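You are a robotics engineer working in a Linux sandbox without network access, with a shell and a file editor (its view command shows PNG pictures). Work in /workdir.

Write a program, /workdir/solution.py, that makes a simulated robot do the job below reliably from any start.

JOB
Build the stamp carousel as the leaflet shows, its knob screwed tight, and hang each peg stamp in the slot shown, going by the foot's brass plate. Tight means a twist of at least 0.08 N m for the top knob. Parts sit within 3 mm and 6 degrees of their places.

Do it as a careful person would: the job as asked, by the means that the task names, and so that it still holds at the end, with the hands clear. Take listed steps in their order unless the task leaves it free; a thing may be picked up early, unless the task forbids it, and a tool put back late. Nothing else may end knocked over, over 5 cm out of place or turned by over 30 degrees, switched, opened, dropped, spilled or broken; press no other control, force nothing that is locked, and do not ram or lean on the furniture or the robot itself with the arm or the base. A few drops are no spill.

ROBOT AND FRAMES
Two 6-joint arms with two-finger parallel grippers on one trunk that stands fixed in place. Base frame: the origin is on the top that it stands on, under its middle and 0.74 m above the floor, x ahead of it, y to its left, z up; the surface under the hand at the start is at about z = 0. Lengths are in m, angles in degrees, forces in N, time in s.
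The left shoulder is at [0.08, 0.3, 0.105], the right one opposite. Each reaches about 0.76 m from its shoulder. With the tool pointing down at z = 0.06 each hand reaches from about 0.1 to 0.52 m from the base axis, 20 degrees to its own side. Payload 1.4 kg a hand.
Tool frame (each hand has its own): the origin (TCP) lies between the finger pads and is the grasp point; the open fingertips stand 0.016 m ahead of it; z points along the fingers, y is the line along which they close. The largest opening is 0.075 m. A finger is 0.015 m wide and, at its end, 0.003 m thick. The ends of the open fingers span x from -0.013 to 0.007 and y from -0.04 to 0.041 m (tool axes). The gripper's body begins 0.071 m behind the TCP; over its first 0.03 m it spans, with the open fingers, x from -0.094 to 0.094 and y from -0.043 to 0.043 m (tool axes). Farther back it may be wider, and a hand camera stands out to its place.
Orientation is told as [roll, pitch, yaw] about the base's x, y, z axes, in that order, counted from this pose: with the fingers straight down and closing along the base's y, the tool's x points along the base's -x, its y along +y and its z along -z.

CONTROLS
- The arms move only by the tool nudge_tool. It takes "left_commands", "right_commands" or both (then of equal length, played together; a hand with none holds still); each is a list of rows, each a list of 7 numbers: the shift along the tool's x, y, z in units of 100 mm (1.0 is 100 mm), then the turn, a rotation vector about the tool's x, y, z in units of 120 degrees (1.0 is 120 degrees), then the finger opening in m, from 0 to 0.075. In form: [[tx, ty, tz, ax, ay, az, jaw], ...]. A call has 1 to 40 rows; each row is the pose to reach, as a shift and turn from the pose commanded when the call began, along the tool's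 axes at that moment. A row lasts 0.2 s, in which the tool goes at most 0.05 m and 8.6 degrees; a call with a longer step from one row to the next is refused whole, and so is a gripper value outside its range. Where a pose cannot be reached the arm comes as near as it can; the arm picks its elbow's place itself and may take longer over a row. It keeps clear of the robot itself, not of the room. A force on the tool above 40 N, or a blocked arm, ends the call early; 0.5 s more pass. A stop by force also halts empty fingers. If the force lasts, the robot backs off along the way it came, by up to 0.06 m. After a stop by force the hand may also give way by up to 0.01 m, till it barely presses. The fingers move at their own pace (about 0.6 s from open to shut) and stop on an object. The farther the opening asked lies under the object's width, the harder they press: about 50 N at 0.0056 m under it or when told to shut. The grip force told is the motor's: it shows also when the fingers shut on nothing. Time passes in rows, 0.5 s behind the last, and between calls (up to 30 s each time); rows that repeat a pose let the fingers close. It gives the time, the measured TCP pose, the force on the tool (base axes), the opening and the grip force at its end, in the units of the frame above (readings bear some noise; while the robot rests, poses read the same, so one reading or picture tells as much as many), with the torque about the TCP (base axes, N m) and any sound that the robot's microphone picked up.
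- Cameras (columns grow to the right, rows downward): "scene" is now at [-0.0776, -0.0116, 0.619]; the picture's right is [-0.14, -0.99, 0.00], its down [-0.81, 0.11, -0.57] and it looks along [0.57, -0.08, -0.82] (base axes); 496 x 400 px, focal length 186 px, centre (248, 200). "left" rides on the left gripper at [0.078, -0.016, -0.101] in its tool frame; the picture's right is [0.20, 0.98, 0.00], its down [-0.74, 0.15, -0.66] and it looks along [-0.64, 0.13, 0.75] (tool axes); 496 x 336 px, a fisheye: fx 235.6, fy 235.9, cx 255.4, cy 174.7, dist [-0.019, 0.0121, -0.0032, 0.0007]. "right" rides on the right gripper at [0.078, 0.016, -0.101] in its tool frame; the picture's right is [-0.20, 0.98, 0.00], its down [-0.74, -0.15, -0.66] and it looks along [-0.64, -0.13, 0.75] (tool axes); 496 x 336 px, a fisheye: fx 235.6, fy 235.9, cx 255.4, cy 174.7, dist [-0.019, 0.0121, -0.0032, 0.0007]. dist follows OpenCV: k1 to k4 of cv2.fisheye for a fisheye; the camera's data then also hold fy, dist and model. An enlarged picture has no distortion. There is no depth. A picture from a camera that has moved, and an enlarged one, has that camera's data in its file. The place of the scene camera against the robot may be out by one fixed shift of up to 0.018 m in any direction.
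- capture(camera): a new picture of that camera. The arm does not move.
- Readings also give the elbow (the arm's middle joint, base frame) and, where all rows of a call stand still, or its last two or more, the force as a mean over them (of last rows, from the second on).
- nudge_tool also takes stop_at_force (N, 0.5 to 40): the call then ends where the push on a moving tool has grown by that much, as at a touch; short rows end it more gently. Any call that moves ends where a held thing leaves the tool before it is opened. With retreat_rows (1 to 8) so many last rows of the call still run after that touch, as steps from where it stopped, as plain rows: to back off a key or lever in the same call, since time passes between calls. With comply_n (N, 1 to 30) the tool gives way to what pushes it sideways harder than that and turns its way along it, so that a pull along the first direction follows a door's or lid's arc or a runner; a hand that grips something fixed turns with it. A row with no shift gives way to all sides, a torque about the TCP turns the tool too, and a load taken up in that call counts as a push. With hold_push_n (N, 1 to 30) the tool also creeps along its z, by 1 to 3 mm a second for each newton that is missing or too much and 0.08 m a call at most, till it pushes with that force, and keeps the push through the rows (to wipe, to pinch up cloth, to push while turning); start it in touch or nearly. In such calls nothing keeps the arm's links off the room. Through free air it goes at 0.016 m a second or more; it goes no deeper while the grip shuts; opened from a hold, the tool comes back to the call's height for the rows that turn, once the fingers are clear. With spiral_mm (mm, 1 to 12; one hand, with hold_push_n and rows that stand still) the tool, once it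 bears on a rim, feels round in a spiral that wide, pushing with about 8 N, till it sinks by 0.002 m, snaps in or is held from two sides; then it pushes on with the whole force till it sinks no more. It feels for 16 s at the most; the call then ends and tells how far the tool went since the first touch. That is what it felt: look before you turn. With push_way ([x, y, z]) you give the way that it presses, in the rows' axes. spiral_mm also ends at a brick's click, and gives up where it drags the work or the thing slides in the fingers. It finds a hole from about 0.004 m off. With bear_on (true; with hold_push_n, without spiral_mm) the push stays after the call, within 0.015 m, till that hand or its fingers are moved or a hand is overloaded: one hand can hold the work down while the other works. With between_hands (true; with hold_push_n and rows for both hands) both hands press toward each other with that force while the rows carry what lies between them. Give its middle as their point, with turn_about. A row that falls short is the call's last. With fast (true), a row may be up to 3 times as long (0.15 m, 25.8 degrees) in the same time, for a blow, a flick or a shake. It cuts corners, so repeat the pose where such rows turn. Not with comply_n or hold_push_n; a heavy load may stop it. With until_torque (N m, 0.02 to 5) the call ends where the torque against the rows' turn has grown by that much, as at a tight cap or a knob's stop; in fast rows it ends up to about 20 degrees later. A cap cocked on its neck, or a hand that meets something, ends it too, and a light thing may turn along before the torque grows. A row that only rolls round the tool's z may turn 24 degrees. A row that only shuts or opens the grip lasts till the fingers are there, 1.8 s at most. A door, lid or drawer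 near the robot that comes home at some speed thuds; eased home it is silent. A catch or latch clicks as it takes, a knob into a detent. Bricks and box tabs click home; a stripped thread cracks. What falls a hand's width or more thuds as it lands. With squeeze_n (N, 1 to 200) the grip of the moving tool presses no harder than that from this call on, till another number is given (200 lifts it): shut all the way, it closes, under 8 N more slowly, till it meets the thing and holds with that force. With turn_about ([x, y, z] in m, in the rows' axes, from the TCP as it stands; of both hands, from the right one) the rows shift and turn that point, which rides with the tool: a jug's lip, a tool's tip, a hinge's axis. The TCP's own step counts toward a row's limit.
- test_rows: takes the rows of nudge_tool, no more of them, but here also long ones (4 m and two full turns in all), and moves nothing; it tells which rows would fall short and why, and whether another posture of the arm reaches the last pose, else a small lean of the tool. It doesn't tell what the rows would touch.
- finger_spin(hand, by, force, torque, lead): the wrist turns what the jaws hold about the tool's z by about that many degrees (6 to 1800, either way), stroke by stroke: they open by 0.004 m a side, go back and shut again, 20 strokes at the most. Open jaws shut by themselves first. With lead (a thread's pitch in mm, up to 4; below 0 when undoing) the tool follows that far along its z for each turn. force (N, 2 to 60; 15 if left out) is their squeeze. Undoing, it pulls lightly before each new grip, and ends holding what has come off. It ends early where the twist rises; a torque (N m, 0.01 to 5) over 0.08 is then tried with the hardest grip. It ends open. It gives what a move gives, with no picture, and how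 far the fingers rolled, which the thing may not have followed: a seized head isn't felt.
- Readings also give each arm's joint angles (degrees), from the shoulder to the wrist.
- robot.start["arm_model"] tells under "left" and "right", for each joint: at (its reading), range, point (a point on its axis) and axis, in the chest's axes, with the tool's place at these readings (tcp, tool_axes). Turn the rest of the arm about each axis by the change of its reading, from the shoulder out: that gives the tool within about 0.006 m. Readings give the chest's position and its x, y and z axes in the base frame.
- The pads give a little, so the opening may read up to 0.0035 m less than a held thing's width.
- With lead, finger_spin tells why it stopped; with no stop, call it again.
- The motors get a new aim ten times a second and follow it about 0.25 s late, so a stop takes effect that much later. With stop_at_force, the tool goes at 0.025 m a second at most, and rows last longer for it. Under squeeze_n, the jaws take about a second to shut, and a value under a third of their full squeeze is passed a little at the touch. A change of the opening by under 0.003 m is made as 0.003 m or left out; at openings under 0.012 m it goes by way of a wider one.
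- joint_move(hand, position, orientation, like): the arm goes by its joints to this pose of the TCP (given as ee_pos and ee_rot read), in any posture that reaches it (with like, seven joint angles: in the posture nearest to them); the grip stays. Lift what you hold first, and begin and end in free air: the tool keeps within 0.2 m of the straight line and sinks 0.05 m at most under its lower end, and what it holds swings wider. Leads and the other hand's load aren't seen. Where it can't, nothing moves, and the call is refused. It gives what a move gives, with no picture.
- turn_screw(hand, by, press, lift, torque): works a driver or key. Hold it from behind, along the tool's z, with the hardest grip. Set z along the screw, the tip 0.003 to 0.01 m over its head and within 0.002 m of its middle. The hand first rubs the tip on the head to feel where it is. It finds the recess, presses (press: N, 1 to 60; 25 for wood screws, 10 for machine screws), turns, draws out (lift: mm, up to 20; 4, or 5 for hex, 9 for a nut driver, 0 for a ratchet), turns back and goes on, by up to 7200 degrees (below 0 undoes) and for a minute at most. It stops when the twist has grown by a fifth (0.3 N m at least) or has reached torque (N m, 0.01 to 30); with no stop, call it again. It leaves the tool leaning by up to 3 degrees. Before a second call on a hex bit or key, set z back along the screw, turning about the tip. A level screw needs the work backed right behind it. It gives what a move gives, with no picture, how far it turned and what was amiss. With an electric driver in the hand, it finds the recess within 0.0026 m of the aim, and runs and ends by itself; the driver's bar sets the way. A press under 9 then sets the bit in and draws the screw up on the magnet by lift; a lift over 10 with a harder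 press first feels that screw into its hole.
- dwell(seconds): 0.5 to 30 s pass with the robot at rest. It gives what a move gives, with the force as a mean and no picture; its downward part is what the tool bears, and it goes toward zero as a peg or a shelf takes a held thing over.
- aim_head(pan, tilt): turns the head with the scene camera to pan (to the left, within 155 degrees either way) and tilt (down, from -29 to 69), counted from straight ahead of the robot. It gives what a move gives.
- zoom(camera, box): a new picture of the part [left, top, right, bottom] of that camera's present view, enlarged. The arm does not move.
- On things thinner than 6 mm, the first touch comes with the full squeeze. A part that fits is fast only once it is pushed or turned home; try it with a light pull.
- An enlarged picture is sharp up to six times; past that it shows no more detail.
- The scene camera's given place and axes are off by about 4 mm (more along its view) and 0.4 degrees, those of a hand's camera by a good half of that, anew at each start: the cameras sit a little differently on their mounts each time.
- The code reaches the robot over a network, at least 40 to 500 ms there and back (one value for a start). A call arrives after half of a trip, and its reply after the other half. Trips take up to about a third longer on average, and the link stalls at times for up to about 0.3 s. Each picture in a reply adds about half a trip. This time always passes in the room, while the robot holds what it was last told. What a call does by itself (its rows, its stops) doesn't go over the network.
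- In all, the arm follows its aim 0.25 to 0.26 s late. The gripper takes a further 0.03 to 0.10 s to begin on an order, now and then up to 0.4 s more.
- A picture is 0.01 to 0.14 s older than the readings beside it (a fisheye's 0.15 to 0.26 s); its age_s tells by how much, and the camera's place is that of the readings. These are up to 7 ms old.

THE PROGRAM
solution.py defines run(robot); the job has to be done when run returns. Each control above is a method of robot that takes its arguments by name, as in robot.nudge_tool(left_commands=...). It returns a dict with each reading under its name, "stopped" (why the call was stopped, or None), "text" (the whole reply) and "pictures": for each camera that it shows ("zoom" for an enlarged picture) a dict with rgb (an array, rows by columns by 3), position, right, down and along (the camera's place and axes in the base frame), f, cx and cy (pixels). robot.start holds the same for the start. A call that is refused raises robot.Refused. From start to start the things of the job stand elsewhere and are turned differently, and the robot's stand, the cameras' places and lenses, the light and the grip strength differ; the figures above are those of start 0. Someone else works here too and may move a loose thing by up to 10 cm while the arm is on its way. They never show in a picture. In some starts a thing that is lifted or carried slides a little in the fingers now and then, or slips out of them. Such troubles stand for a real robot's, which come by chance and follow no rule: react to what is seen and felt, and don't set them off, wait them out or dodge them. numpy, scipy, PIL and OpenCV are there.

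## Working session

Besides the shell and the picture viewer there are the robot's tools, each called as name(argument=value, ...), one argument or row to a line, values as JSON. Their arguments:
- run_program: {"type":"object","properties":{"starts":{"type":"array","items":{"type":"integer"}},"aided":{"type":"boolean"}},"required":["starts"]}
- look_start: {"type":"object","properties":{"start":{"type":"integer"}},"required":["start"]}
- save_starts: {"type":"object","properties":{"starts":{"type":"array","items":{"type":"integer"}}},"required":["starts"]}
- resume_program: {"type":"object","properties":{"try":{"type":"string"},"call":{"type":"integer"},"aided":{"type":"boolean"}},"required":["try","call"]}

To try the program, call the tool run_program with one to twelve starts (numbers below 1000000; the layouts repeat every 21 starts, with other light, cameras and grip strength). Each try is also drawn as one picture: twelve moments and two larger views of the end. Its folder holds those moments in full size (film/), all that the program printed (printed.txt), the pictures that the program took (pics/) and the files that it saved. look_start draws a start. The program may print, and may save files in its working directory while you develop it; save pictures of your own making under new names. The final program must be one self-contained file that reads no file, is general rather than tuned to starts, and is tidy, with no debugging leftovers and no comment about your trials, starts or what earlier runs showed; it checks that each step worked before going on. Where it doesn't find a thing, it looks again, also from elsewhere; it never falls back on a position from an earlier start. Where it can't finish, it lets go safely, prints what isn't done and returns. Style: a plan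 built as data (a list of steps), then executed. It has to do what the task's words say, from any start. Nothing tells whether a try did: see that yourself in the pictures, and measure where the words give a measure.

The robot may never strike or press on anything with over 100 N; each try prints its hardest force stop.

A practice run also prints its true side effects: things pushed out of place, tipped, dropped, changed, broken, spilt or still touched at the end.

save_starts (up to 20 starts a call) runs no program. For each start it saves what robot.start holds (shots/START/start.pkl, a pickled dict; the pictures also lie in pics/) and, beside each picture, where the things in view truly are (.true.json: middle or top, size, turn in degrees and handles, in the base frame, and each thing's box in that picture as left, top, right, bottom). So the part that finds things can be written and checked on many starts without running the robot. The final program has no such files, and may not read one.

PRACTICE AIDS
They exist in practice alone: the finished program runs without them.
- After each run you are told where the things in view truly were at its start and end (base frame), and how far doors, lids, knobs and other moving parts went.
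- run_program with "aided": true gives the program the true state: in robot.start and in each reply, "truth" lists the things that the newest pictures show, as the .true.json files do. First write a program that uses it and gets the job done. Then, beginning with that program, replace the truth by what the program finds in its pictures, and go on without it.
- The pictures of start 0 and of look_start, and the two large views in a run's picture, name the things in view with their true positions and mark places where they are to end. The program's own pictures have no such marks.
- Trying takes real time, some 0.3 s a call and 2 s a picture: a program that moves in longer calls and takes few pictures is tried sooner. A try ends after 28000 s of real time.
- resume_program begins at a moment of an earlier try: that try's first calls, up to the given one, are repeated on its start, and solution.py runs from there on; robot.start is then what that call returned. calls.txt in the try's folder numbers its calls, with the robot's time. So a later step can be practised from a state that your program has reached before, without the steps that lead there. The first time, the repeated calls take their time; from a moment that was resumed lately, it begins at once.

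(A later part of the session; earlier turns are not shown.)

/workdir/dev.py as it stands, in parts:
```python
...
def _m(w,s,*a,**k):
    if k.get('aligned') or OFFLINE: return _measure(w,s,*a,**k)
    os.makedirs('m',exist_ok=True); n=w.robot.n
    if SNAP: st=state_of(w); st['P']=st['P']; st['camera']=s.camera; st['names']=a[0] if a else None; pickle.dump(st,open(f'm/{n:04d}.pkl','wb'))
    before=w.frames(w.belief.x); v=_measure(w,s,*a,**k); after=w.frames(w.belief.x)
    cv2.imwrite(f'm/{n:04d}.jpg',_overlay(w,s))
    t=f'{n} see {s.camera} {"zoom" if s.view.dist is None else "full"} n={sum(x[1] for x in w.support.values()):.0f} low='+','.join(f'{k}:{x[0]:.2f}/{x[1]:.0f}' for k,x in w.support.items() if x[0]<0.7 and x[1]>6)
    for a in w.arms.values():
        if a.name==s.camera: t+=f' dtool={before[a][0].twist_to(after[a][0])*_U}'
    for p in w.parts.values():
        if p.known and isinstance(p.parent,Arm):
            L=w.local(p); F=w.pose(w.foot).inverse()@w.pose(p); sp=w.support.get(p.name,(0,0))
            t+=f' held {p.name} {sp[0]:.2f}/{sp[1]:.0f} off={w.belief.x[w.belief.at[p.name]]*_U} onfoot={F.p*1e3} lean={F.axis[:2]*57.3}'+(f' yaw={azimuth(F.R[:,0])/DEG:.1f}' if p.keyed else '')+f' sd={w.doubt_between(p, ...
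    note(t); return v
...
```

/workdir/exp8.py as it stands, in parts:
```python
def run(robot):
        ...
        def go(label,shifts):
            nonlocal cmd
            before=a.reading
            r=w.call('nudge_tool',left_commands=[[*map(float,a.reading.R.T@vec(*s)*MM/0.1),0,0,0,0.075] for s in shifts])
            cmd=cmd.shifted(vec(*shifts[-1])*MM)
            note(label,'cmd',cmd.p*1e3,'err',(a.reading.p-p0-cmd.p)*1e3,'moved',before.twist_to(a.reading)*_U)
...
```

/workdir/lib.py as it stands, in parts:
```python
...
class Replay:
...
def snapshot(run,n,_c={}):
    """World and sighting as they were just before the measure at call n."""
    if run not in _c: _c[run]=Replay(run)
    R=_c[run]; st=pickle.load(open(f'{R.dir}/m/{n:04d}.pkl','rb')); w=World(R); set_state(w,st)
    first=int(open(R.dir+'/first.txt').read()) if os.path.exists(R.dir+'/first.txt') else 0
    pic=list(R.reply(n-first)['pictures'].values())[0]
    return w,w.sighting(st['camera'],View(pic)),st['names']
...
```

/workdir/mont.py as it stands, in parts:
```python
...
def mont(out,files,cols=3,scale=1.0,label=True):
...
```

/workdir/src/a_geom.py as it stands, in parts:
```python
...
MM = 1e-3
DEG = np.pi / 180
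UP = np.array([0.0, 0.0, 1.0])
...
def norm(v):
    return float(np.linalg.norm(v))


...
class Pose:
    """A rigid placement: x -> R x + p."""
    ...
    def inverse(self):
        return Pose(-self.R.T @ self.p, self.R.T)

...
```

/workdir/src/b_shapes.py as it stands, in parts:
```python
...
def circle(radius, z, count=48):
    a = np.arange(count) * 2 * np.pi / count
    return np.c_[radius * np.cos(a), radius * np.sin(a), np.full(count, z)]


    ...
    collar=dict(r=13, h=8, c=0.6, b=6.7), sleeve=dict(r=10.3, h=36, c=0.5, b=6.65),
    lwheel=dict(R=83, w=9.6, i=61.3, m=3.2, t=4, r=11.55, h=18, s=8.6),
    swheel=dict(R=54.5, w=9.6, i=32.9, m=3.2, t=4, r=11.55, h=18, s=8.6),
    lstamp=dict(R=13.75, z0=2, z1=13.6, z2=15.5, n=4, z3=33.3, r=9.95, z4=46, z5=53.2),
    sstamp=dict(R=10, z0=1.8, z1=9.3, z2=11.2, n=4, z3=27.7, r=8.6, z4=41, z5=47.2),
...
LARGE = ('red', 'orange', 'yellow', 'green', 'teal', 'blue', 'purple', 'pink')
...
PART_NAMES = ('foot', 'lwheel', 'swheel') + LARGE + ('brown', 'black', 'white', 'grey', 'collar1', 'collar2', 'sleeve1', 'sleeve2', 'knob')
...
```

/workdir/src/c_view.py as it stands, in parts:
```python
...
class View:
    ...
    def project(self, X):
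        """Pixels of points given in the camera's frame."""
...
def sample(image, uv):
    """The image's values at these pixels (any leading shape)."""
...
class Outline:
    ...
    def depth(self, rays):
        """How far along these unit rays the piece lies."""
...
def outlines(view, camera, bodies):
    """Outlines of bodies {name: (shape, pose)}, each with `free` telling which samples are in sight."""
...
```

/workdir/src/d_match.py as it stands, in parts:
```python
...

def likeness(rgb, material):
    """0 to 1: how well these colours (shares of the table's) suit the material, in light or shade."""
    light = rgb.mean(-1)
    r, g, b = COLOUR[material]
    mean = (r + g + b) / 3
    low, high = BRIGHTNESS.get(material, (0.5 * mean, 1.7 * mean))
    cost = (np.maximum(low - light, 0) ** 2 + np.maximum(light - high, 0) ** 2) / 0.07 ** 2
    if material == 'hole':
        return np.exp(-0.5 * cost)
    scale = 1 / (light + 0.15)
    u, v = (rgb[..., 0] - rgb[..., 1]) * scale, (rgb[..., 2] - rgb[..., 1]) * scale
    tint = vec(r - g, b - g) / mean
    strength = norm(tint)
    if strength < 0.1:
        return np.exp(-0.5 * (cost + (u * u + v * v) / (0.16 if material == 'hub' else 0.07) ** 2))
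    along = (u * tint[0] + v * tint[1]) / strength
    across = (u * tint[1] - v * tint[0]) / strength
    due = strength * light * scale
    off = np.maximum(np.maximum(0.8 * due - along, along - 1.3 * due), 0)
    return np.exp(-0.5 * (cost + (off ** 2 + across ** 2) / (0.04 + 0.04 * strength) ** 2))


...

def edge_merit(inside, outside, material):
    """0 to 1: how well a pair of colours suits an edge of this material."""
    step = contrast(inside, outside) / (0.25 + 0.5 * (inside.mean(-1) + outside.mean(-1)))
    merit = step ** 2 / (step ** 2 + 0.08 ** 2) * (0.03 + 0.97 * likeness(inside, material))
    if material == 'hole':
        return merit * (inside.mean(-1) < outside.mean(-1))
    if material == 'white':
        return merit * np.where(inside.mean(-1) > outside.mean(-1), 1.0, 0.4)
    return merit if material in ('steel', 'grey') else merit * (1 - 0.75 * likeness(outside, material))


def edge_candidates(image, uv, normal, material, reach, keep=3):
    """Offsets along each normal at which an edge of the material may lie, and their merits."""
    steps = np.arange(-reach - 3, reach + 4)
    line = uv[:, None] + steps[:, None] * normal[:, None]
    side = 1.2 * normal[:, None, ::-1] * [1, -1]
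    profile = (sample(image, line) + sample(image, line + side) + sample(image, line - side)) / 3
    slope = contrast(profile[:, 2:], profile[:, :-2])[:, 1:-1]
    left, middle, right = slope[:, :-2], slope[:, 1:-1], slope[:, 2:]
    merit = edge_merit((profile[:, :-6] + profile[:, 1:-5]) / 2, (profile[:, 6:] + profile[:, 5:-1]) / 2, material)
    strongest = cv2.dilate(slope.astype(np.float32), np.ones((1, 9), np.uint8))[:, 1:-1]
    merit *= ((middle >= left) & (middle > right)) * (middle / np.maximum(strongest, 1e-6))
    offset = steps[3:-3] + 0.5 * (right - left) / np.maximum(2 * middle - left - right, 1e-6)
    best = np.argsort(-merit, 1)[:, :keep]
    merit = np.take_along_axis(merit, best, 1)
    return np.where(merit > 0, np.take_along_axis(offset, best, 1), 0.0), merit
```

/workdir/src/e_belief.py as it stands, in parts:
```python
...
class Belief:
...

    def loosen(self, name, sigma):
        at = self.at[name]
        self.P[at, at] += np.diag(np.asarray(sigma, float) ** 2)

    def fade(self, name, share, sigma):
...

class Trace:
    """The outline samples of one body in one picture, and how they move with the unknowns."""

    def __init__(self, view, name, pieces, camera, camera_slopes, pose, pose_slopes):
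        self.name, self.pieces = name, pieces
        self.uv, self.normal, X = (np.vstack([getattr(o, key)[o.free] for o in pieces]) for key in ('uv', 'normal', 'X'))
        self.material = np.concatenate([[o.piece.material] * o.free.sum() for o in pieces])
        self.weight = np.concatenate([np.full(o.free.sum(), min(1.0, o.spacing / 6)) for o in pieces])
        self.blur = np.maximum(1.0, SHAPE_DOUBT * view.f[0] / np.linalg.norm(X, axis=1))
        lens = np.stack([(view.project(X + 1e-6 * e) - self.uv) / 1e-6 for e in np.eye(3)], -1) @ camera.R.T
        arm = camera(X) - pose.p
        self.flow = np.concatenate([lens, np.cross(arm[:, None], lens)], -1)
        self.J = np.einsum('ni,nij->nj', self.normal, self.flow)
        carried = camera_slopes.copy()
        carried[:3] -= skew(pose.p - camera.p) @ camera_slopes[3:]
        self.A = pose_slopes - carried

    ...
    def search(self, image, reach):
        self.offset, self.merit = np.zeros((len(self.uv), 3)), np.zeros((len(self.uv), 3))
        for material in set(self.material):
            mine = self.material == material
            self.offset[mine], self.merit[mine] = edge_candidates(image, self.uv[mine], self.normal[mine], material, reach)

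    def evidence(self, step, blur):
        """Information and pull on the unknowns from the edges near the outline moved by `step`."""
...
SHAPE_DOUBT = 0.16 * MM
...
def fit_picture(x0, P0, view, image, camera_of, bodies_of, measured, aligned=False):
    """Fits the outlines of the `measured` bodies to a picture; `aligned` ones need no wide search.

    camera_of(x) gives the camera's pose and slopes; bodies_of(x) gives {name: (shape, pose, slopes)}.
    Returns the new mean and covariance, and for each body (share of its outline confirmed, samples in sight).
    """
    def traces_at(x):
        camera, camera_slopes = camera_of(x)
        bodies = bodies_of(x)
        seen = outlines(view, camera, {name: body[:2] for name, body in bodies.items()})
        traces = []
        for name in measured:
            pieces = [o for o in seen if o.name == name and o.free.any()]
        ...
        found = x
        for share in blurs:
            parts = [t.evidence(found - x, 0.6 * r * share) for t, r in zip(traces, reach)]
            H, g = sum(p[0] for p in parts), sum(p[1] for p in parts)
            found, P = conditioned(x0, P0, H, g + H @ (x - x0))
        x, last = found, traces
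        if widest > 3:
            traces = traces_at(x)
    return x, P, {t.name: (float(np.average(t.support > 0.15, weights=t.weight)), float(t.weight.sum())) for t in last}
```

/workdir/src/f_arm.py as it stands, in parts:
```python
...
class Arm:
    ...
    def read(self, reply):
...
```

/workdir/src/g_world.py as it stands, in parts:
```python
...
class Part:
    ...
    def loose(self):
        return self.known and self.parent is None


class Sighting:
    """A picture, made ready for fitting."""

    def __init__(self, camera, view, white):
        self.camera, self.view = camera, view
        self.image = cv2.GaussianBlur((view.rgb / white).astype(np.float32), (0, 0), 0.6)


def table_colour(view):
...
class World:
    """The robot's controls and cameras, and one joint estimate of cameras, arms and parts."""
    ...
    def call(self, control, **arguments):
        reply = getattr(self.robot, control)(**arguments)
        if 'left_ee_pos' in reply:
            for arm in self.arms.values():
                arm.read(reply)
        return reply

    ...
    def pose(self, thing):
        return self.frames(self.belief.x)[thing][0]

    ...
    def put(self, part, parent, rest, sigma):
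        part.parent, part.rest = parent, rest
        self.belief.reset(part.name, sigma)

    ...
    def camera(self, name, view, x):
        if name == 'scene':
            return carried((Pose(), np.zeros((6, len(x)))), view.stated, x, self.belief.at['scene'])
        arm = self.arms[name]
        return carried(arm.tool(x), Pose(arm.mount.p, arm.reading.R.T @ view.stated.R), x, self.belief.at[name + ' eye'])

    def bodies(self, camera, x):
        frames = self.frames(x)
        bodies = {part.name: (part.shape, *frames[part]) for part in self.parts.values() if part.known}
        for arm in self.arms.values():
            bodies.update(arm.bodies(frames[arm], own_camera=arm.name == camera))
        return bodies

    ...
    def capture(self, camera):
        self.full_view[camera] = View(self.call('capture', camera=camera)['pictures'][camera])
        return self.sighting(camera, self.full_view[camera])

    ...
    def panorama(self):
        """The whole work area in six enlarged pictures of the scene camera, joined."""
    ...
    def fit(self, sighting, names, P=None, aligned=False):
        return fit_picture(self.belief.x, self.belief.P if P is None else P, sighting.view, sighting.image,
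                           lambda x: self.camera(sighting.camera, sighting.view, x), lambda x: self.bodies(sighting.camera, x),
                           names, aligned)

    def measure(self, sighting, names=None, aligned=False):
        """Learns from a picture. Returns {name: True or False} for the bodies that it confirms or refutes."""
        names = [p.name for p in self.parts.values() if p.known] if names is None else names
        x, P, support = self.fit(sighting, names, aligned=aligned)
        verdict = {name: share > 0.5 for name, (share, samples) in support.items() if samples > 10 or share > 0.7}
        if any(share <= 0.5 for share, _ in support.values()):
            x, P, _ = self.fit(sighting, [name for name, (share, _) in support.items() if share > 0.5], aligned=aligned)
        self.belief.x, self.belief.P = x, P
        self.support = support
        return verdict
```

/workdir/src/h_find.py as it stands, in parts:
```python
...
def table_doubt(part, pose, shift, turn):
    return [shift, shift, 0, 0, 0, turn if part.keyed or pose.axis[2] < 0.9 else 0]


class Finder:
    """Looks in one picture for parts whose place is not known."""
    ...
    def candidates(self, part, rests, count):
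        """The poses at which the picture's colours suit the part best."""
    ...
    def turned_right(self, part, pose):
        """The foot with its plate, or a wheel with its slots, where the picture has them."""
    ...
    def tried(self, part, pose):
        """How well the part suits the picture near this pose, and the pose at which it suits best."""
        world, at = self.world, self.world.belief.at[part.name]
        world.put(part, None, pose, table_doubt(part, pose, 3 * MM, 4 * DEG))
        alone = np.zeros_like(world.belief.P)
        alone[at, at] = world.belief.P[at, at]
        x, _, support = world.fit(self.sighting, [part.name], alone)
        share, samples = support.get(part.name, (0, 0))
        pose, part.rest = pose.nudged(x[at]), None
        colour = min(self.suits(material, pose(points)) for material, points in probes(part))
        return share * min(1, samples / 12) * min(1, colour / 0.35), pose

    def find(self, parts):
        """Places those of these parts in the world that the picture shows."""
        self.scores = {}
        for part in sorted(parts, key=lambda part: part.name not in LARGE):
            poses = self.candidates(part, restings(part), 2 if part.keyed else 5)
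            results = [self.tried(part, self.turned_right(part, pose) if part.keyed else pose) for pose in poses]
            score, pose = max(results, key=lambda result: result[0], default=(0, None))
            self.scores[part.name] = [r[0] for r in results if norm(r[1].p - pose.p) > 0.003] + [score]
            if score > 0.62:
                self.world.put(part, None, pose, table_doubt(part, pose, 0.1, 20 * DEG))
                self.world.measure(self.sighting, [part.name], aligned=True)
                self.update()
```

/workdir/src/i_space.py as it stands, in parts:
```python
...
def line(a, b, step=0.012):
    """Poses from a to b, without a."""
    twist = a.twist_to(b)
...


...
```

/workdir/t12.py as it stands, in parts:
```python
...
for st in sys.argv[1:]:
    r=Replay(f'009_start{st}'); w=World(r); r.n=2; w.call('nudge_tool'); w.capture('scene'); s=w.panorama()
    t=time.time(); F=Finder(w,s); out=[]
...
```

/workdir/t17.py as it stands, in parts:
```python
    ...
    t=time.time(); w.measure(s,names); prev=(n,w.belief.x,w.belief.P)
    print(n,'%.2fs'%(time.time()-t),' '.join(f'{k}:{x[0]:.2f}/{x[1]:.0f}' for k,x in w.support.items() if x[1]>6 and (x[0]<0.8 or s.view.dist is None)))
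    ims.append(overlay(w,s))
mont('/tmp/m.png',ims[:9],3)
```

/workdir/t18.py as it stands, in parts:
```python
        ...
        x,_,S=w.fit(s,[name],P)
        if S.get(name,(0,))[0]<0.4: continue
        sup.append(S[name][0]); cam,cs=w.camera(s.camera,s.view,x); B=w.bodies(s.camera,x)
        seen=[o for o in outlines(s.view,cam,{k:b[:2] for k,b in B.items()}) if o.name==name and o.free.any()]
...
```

```bash
cd /workdir && python3 - <<'E'
s=open('src/b_shapes.py').read()
s=s.replace("lwheel=dict(R=83, w=9.6, i=61.3, m=3.2, t=4, r=11.55,","lwheel=dict(R=83, w=9.6, i=61.4, m=3.4, t=4, r=11.8,").replace("swheel=dict(R=54.5, w=9.6, i=32.9, m=3.2, t=4, r=11.55,","swheel=dict(R=54.5, w=9.6, i=32.9, m=3.4, t=4, r=11.8,")
s=s.replace("lstamp=dict(R=13.75, z0=2, z1=13.6, z2=15.5, n=4, z3=33.3, r=9.95,","lstamp=dict(R=13.8, z0=2.1, z1=13.6, z2=15.5, n=4, z3=33.2, r=9.9,")
open('src/b_shapes.py','w').write(s)

s=open('src/e_belief.py').read()
s=s.replace('''        self.offset, self.merit = np.zeros((len(self.uv), 3)), np.zeros((len(self.uv), 3))
        for material in set(self.material):
            mine = self.material == material
            self.offset[mine], self.merit[mine] = edge_candidates(image, self.uv[mine], self.normal[mine], material, reach)
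''','''        self.offset, self.merit, self.alien = np.zeros((len(self.uv), 3)), np.zeros((len(self.uv), 3)), np.zeros(len(self.uv), bool)
        inside = sample(image, self.uv - (1 + self.blur[:, None]) * self.normal)
        for material in set(self.material):
            mine = self.material == material
            self.offset[mine], self.merit[mine] = edge_candidates(image, self.uv[mine], self.normal[mine], material, reach)
            self.alien[mine] = likeness(inside[mine], material) < (0 if material == 'steel' else 0.03)

    def tally(self):
        found = self.support > 0.15
        vague = np.where(self.material == 'steel', 0.15, 0.5)
        return Tally(self.weight @ found, self.weight @ (~found & self.alien), self.weight @ (vague * (~found & ~self.alien)))
''')
s=s.replace('''class Trace:''','''class Tally:
    """How many samples of a body's outline a picture confirms, contradicts and leaves in doubt."""

    def __init__(self, found=0.0, against=0.0, vague=0.0):
        self.found, self.against, self.count = found, against, found + against + vague
        self.share = found / max(self.count, 1e-9)


class Trace:''')
s=s.replace("{t.name: (float(np.average(t.support > 0.15, weights=t.weight)), float(t.weight.sum())) for t in last}","{t.name: t.tally() for t in last}")
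s=s.replace("and for each body (share of its outline confirmed, samples in sight).","and a tally for each body in sight.")
s=s.replace('''    def loosen(self, name, sigma):
        at = self.at[name]
        self.P[at, at] += np.diag(np.asarray(sigma, float) ** 2)
''','''    def loosened(self, sigmas):
        """The covariance with more doubt in these blocks, given as {name: sigma}."""
        P = self.P.copy()
        for name, sigma in sigmas.items():
            P[self.at[name], self.at[name]] += np.diag(np.asarray(sigma, float) ** 2)
        return P

    def loosen(self, name, sigma):
        self.P = self.loosened({name: sigma})
''')
open('src/e_belief.py','w').write(s)

s=open('src/h_find.py').read()
s=s.replace("""        x, _, support = world.fit(self.sighting, [part.name], alone)
        share, samples = support.get(part.name, (0, 0))
""","""        x, _, tallies = world.fit(self.sighting, [part.name], alone)
        tally = tallies.get(part.name, Tally())
""").replace("return share * min(1, samples / 12)","return tally.share * min(1, tally.count / 12)").replace("if score > 0.62:","if score > 0.68:")
open('src/h_find.py','w').write(s)

s=open('src/g_world.py').read()
a=s.index("    def measure(")
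s=s[:a]+'''    def measure(self, sighting, names=None, aligned=False):
        """Learns from a picture. Returns {name: True or False} for the bodies that it confirms or refutes."""
        names = [p.name for p in self.parts.values() if p.known] if names is None else names
        x, P, tallies = self.fit(sighting, names, aligned=aligned)
        poor = [name for name, tally in tallies.items() if tally.share < 0.6]
        if poor:
            good, nudged = [name for name in tallies if name not in poor], {}
            for name in poor:
                if name in self.parts and tallies[name].count > 10:
                    slack = {name: self.parts[name].slack}
                    tally = self.fit(sighting, good + [name], self.belief.loosened({**nudged, **slack}), aligned)[2].get(name, Tally())
                    if tally.share > max(0.7, tallies[name].share + 0.15) and tally.found > 10:
                        good, nudged, tallies[name] = good + [name], {**nudged, **slack}, tally
            x, P, _ = self.fit(sighting, [name for name in tallies if tallies[name].share > 0.5], self.belief.loosened(nudged), aligned)
        self.belief.x, self.belief.P = x, P
        self.tallies = tallies
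        return {name: tally.share > 0.5 for name, tally in tallies.items()
                if tally.share > 0.5 and tally.found > 5 or tally.share < 0.35 and tally.against > max(6, 0.45 * tally.count)}
'''
s=s.replace('''        return self.known and self.parent is None
''','''        return self.known and self.parent is None

    @property
    def slack(self):
        """How far a touch may move the part on its parent."""
        if self.parent is None:
            return table_doubt(self, self.rest, 2 * MM, 2 * DEG)
        if isinstance(self.parent, Arm):
            return [3 * MM, 0.3 * MM, 3 * MM, 2 * DEG, 7 * DEG, 2 * DEG]
        return [1 * MM, 1 * MM, 0.5 * MM, 1 * DEG, 1 * DEG, 2 * DEG * self.keyed]
''')
open('src/g_world.py','w').write(s)
s=open('dev.py').read()
s=s.replace("sum(x[1] for x in w.support.values())","sum(x.found for x in w.tallies.values())").replace("f'{k}:{x[0]:.2f}/{x[1]:.0f}' for k,x in w.support.items() if x[0]<0.7 and x[1]>6","f'{k}:{x.share:.2f}/{x.count:.0f}'+'!'*(v.get(k)==False) for k,x in w.tallies.items() if x.share<0.65 and x.count>6")
s=s.replace("sp=w.support.get(p.name,(0,0))","sp=w.tallies.get(p.name,Tally()); sp=sp.share,sp.count")
open('dev.py','w').write(s)
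s=open('t17.py').read()
s=s.replace("f'{k}:{x[0]:.2f}/{x[1]:.0f}' for k,x in w.support.items() if x[1]>6 and (x[0]<0.8 or s.view.dist is None)","f'{k}:{x.share:.2f}/{x.against:.0f}/{x.count:.0f}' for k,x in w.tallies.items() if x.count>6 and (x.share<0.8 or s.view.dist is None)")
open('t17.py','w').write(s)
s=open('t18.py').read()
s=s.replace("S.get(name,(0,))[0]","S.get(name,Tally()).share").replace("S[name][0]","S[name].share")
open('t18.py','w').write(s)
E
python3 t17.py 012_start1;  python3 t12.py 0 3 7 12 16 17 19 2>&1 | cut -c1-160
```

```text
157 0.14s 
159 0.13s 
161 0.08s green:0.68/49/161 blue:0.98/0/16 pink:0.72/1/37
168 0.14s 
169 0.06s lwheel:0.98/0/56 green:0.87/10/98 blue:0.72/14/58 collar2:0.96/0/47
171 0.13s 
172 0.05s lwheel:1.00/0/71 green:0.89/10/97 sleeve2:0.93/0/81 knob:0.95/1/28
174 0.12s 
175 0.05s lwheel:1.00/0/83 green:0.84/10/64 sleeve2:0.94/0/89 knob:0.63/2/13
181 0.13s green:0.80/3/14
182 0.45s lwheel:1.00/0/80 green:0.75/11/56 sleeve2:0.80/0/75 knob:0.89/1/12
187 0.10s green:0.64/3/8
188 0.21s lwheel:0.99/0/82 green:0.60/10/28 sleeve2:0.94/0/70
195 0.14s 
198 0.20s 
200 0.40s lwheel:0.75/0/17
202 0.09s foot:0.98/1/48 red:0.69/48/161
207 0.20s foot:0.62/5/15
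208 0.35s foot:0.21/25/43 lwheel:1.00/0/34 red:0.91/9/100 teal:1.00/0/14
210 0.16s foot:0.63/7/30
211 0.05s lwheel:0.75/11/106 red:0.88/11/92 white:0.81/0/33
213 0.16s foot:0.65/17/56
214 0.43s foot:0.73/5/25 lwheel:1.00/0/83 red:0.88/11/101 white:0.78/0/20
219 0.33s foot:0.69/13/53 green:0.00/6/6
220 0.34s foot:0.23/11/22 lwheel:0.99/0/75 red:0.88/11/100
226 0.16s foot:0.69/11/47
227 0.35s foot:0.21/18/25 lwheel:0.93/4/79 red:0.85/9/62
235 0.21s foot:0.72/4/25
0 9.7s ['foot 0.68/0.40', 'black 1.00/0.50', 'white 0.98/0.62', 'grey 0.98/0.51', 'collar2 1.00/0.50', 'sleeve2 1.00/0.52', 'knob 1.00/0.54'] missing [] off [4.
3 9.3s ['foot 0.60/0.00', 'brown 1.00/0.49', 'sleeve2 1.00/0.48', 'knob 1.00/0.63'] missing ['foot'] off [-6.17 -2.63] max (1.1, 'white') yaw [0.2, -0.0] [ -0.3
7 9.0s ['foot 0.60/0.18', 'grey 0.98/0.52', 'sleeve2 1.00/0.49', 'knob 1.00/0.56'] missing ['foot'] off [0.9  4.83] max (2.1, 'sleeve2') yaw [0.5, 0.6] [ -0.14 
12 10.2s ['foot 0.69/0.18', 'black 0.99/0.46', 'grey 1.00/0.47', 'sleeve2 1.00/0.50', 'knob 0.98/0.52'] missing [] off [4.49 3.66] max (1.7, 'collar2') yaw [0.4
16 9.1s ['foot 0.57/0.00', 'black 0.98/0.46', 'grey 0.99/0.49', 'sleeve2 0.99/0.52', 'knob 0.96/0.55'] missing ['foot'] off [3.92 4.8 ] max (2.2, 'lwheel') yaw 
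17 10.0s ['orange 1.00/0.46', 'foot 0.72/0.00', 'brown 0.85/0.49', 'black 0.98/0.48', 'grey 0.98/0.53', 'sleeve2 0.99/0.48', 'knob 0.98/0.55'] missing [] off [ 
19 9.2s ['foot 0.67/0.00', 'black 1.00/0.49', 'white 0.94/0.54', 'grey 0.98/0.47', 'sleeve2 1.00/0.54', 'knob 0.83/0.56'] missing ['foot'] off [ 6.31 -0.56] max
```

```bash
cd /workdir && cat >> lib.py <<'E'
def verdicts(w,s,names,scale=1,gamma=0.6):
    view=s.view; im=(255*(view.rgb[:,:,::-1]/255.)**gamma).astype('u1'); im=cv2.resize(im,None,fx=scale,fy=scale,interpolation=cv2.INTER_CUBIC)
    x=w.belief.x; cam,cs=w.camera(s.camera,view,x); B=w.bodies(s.camera,x); seen=outlines(view,cam,{k:b[:2] for k,b in B.items()})
    for name in names:
        ps=[o for o in seen if o.name==name and o.free.any()]
        if not ps: continue
        t=Trace(view,name,ps,cam,cs,*B[name][1:]); t.search(s.image,4); t.evidence(0*x,0)
        for p,f,a in zip(t.uv,t.support>0.15,t.alien): cv2.circle(im,tuple(np.round(((p+.5)*scale-.5)*8).astype(int)),9,(0,255,0) if f else (0,0,255) if a else (0,255,255),-1,cv2.LINE_AA,3)
    return im
E
python3 - <<'E'
exec(open('/workdir/lib.py').read())
ims=[]
for st in (3,16,7):
    r=Replay(f'009_start{st}'); w=World(r); r.n=2; w.call('nudge_tool'); w.capture('scene'); s=w.panorama()
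    F=Finder(w,s); F.find([w.parts[k] for k in LARGE+('lwheel',)]); sc,pose=F.tried(w.foot,F.turned_right(w.foot,F.candidates(w.foot,[Pose()],1)[0])); w.put(w.foot,None,pose,np.zeros(6))
    im=verdicts(w,s,['foot'],2); uv=s.view.project(w.camera('scene',s.view,w.belief.x)[0].inverse()(pose.p+0.03*UP))*2
    x,y=(uv-250).astype(int); ims.append(im[max(y,0):y+500,x:x+500])
for n in (161,202,208):
    w,s,names=snapshot('012_start1',n); w.measure(s,names); ims.append(verdicts(w,s,PART_NAMES))
mont('/tmp/m.png',ims,3)
E
```

```text
(no output)
```

View /tmp/m.png

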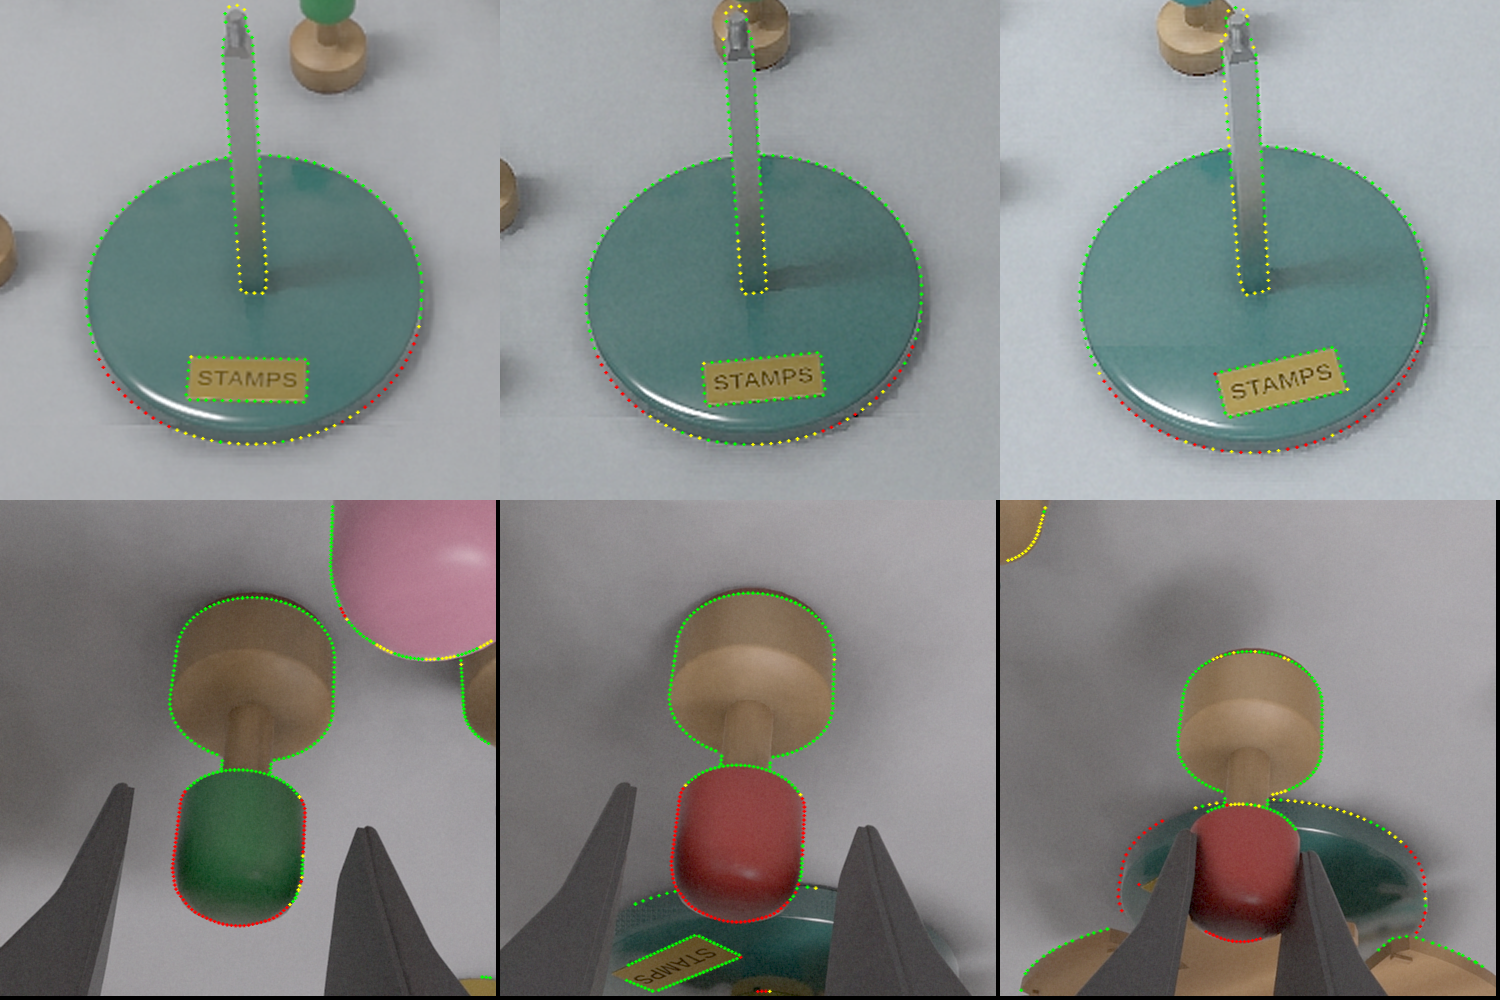

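```bash
cd /workdir && python3 - <<'E'
s=open('src/d_match.py').read()
s=s.replace("np.maximum(np.maximum(0.8 * due - along,","np.maximum(np.maximum((0.35 if material == 'foot' else 0.8) * due - along,")
s=s.replace('''def edge_merit(inside, outside, material):
    """0 to 1: how well a pair of colours suits an edge of this material."""''','''def edge_merit(inside, outside, material, core=None):
    """0 to 1: how well a pair of colours suits an edge of this material. Gloss hides the colour at a rim, but not at its `core`."""''')
s=s.replace("""    merit = step ** 2 / (step ** 2 + 0.08 ** 2) * (0.03 + 0.97 * likeness(inside, material))
""","""    suits = likeness(inside, material) if core is None else np.maximum(likeness(inside, material), 0.7 * likeness(core, material))
    merit = step ** 2 / (step ** 2 + 0.08 ** 2) * (0.03 + 0.97 * suits)
""")
s=s.replace("def edge_candidates(image, uv, normal, material, reach, keep=3):","def edge_candidates(image, uv, normal, material, reach, depth, keep=3):")
s=s.replace("""    merit = edge_merit((profile[:, :-6] + profile[:, 1:-5]) / 2, (profile[:, 6:] + profile[:, 5:-1]) / 2, material)
""","""    core = sample(image, line[:, 3:-3] - (depth[:, None] * normal)[:, None]) if material in GLOSSY else None
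    merit = edge_merit((profile[:, :-6] + profile[:, 1:-5]) / 2, (profile[:, 6:] + profile[:, 5:-1]) / 2, material, core)
""")
s=s.replace("\n\n\ndef likeness","\nGLOSSY = LARGE + ('brown', 'foot', 'brass')\n\n\ndef likeness")
open('src/d_match.py','w').write(s)
s=open('src/e_belief.py').read()
s=s.replace("""        self.blur = np.maximum(1.0, SHAPE_DOUBT * view.f[0] / np.linalg.norm(X, axis=1))
""","""        scale = view.f[0] / np.linalg.norm(X, axis=1)
        self.blur, self.depth = np.maximum(1.0, SHAPE_DOUBT * scale), np.maximum(2.5, 2.2 * MM * scale)
""")
s=s.replace("inside = sample(image, self.uv - (1 + self.blur[:, None]) * self.normal)","inside = sample(image, self.uv - self.depth[:, None] * self.normal)")
s=s.replace("self.normal[mine], material, reach)","self.normal[mine], material, reach, self.depth[mine])")
open('src/e_belief.py','w').write(s)
E
python3 t17.py 012_start1 161 169 182 188 202 208 213 214 220 227;  python3 t12.py 0 3 7 12 16 17 19 2>&1 | cut -c1-200
```

```text
161 0.08s green:0.89/6/154 blue:0.96/0/16 pink:0.90/0/42
169 0.08s lwheel:0.98/0/56 green:0.92/6/99 blue:0.96/1/58 collar2:0.96/0/47
182 0.52s lwheel:1.00/0/80 green:0.74/10/55 sleeve2:0.95/0/86 knob:0.84/2/13
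188 0.15s lwheel:0.96/0/80 green:0.65/8/28 sleeve2:0.94/0/70
202 0.11s foot:0.99/1/48 red:0.92/3/153
208 0.34s foot:0.74/4/46 lwheel:1.00/0/33 red:0.93/6/98 teal:1.00/0/14
213 0.17s foot:0.72/10/55
214 0.29s foot:0.96/0/27 lwheel:0.99/0/83 red:0.93/3/98 white:0.76/0/19
220 0.32s foot:0.96/0/28 lwheel:0.98/0/76 red:0.93/4/97
227 0.44s foot:0.76/3/21 lwheel:0.94/1/78 red:0.84/5/59
0 10.3s ['black 1.00/0.51', 'white 0.98/0.61', 'grey 0.98/0.55', 'sleeve2 0.99/0.52', 'knob 1.00/0.54'] missing [] off [4.59 2.  ] max (3.1, 'lwheel') yaw [0.8, 0.2, 0.3] [ -0.22  -0.13 -19.18   0.73 
3 10.4s ['black 1.00/0.51', 'grey 0.99/0.51', 'sleeve2 1.00/0.48', 'knob 1.00/0.47'] missing [] off [-5.25 -1.52] max (1.6, 'collar2') yaw [-0.4, 0.2, -0.0] [ -0.36   0.07 -16.67  -0.2   -0.38   0.04]
7 9.5s ['black 1.00/0.51', 'grey 0.98/0.50', 'sleeve2 1.00/0.48', 'knob 1.00/0.52'] missing [] off [1.41 5.43] max (2.2, 'sleeve2') yaw [0.7, 0.5, 0.6] [ -0.14   0.16 -21.97  -0.31  -0.21  -0.01] [9.1
12 9.5s ['black 0.99/0.47', 'grey 1.00/0.49', 'sleeve2 1.00/0.52', 'knob 0.98/0.55'] missing [] off [4.28 3.5 ] max (1.6, 'collar1') yaw [0.3, -0.4, -0.4] [ -0.38  -0.21 -10.04   0.18  -0.47   0.03] [
16 9.4s ['black 0.98/0.49', 'grey 0.99/0.54', 'sleeve2 0.99/0.53', 'knob 0.96/0.59'] missing [] off [5.05 5.74] max (2.1, 'pink') yaw [0.3, 0.4, 0.6] [ -0.61  -0.18 -16.42   0.23  -0.48   0.05] [9.13 
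17 9.8s ['orange 1.00/0.47', 'brown 0.91/0.48', 'black 0.98/0.49', 'grey 0.98/0.55', 'sleeve2 0.99/0.48', 'knob 0.98/0.57'] missing [] off [ 1.81 -2.4 ] max (3.0, 'white') yaw [-0.8, -0.7, -0.2] [ -0.
19 9.5s ['black 1.00/0.52', 'white 0.94/0.56', 'grey 0.98/0.50', 'sleeve2 1.00/0.53', 'knob 1.00/0.59'] missing [] off [7.43 0.46] max (2.7, 'collar1') yaw [-0.2, 0.2, -0.1] [ -0.43  -0.07 -19.34   0.
```

```bash
cd /workdir && ls && wc -l src/*.py
```

```text
T1.pkl
build.py
cal.pkl
dev.py
devlib.py
exp1.py
exp2.py
exp3.py
exp4.py
exp5.py
exp6.py
exp7.py
exp8.py
g.py
kin.py
kin0.py
kin_lib.py
lib.py
mont.py
pics
runs
shots
show.py
solution.py
src
start0
t1.py
t10.py
t11.py
t12.py
t13.py
t14.py
t15.py
t16.py
t17.py
t18.py
t2.py
t3.py
t4.py
t5.py
t6.py
t7.py
t8.py
t9.py
vlib.py
vlib2.py
  109 src/a_geom.py
  125 src/b_shapes.py
  184 src/c_view.py
   72 src/d_match.py
  190 src/e_belief.py
  129 src/f_arm.py
  170 src/g_world.py
  109 src/h_find.py
  140 src/i_space.py
  136 src/j_grips.py
   92 src/k_moves.py
  150 src/l_work.py
 1606 total
```

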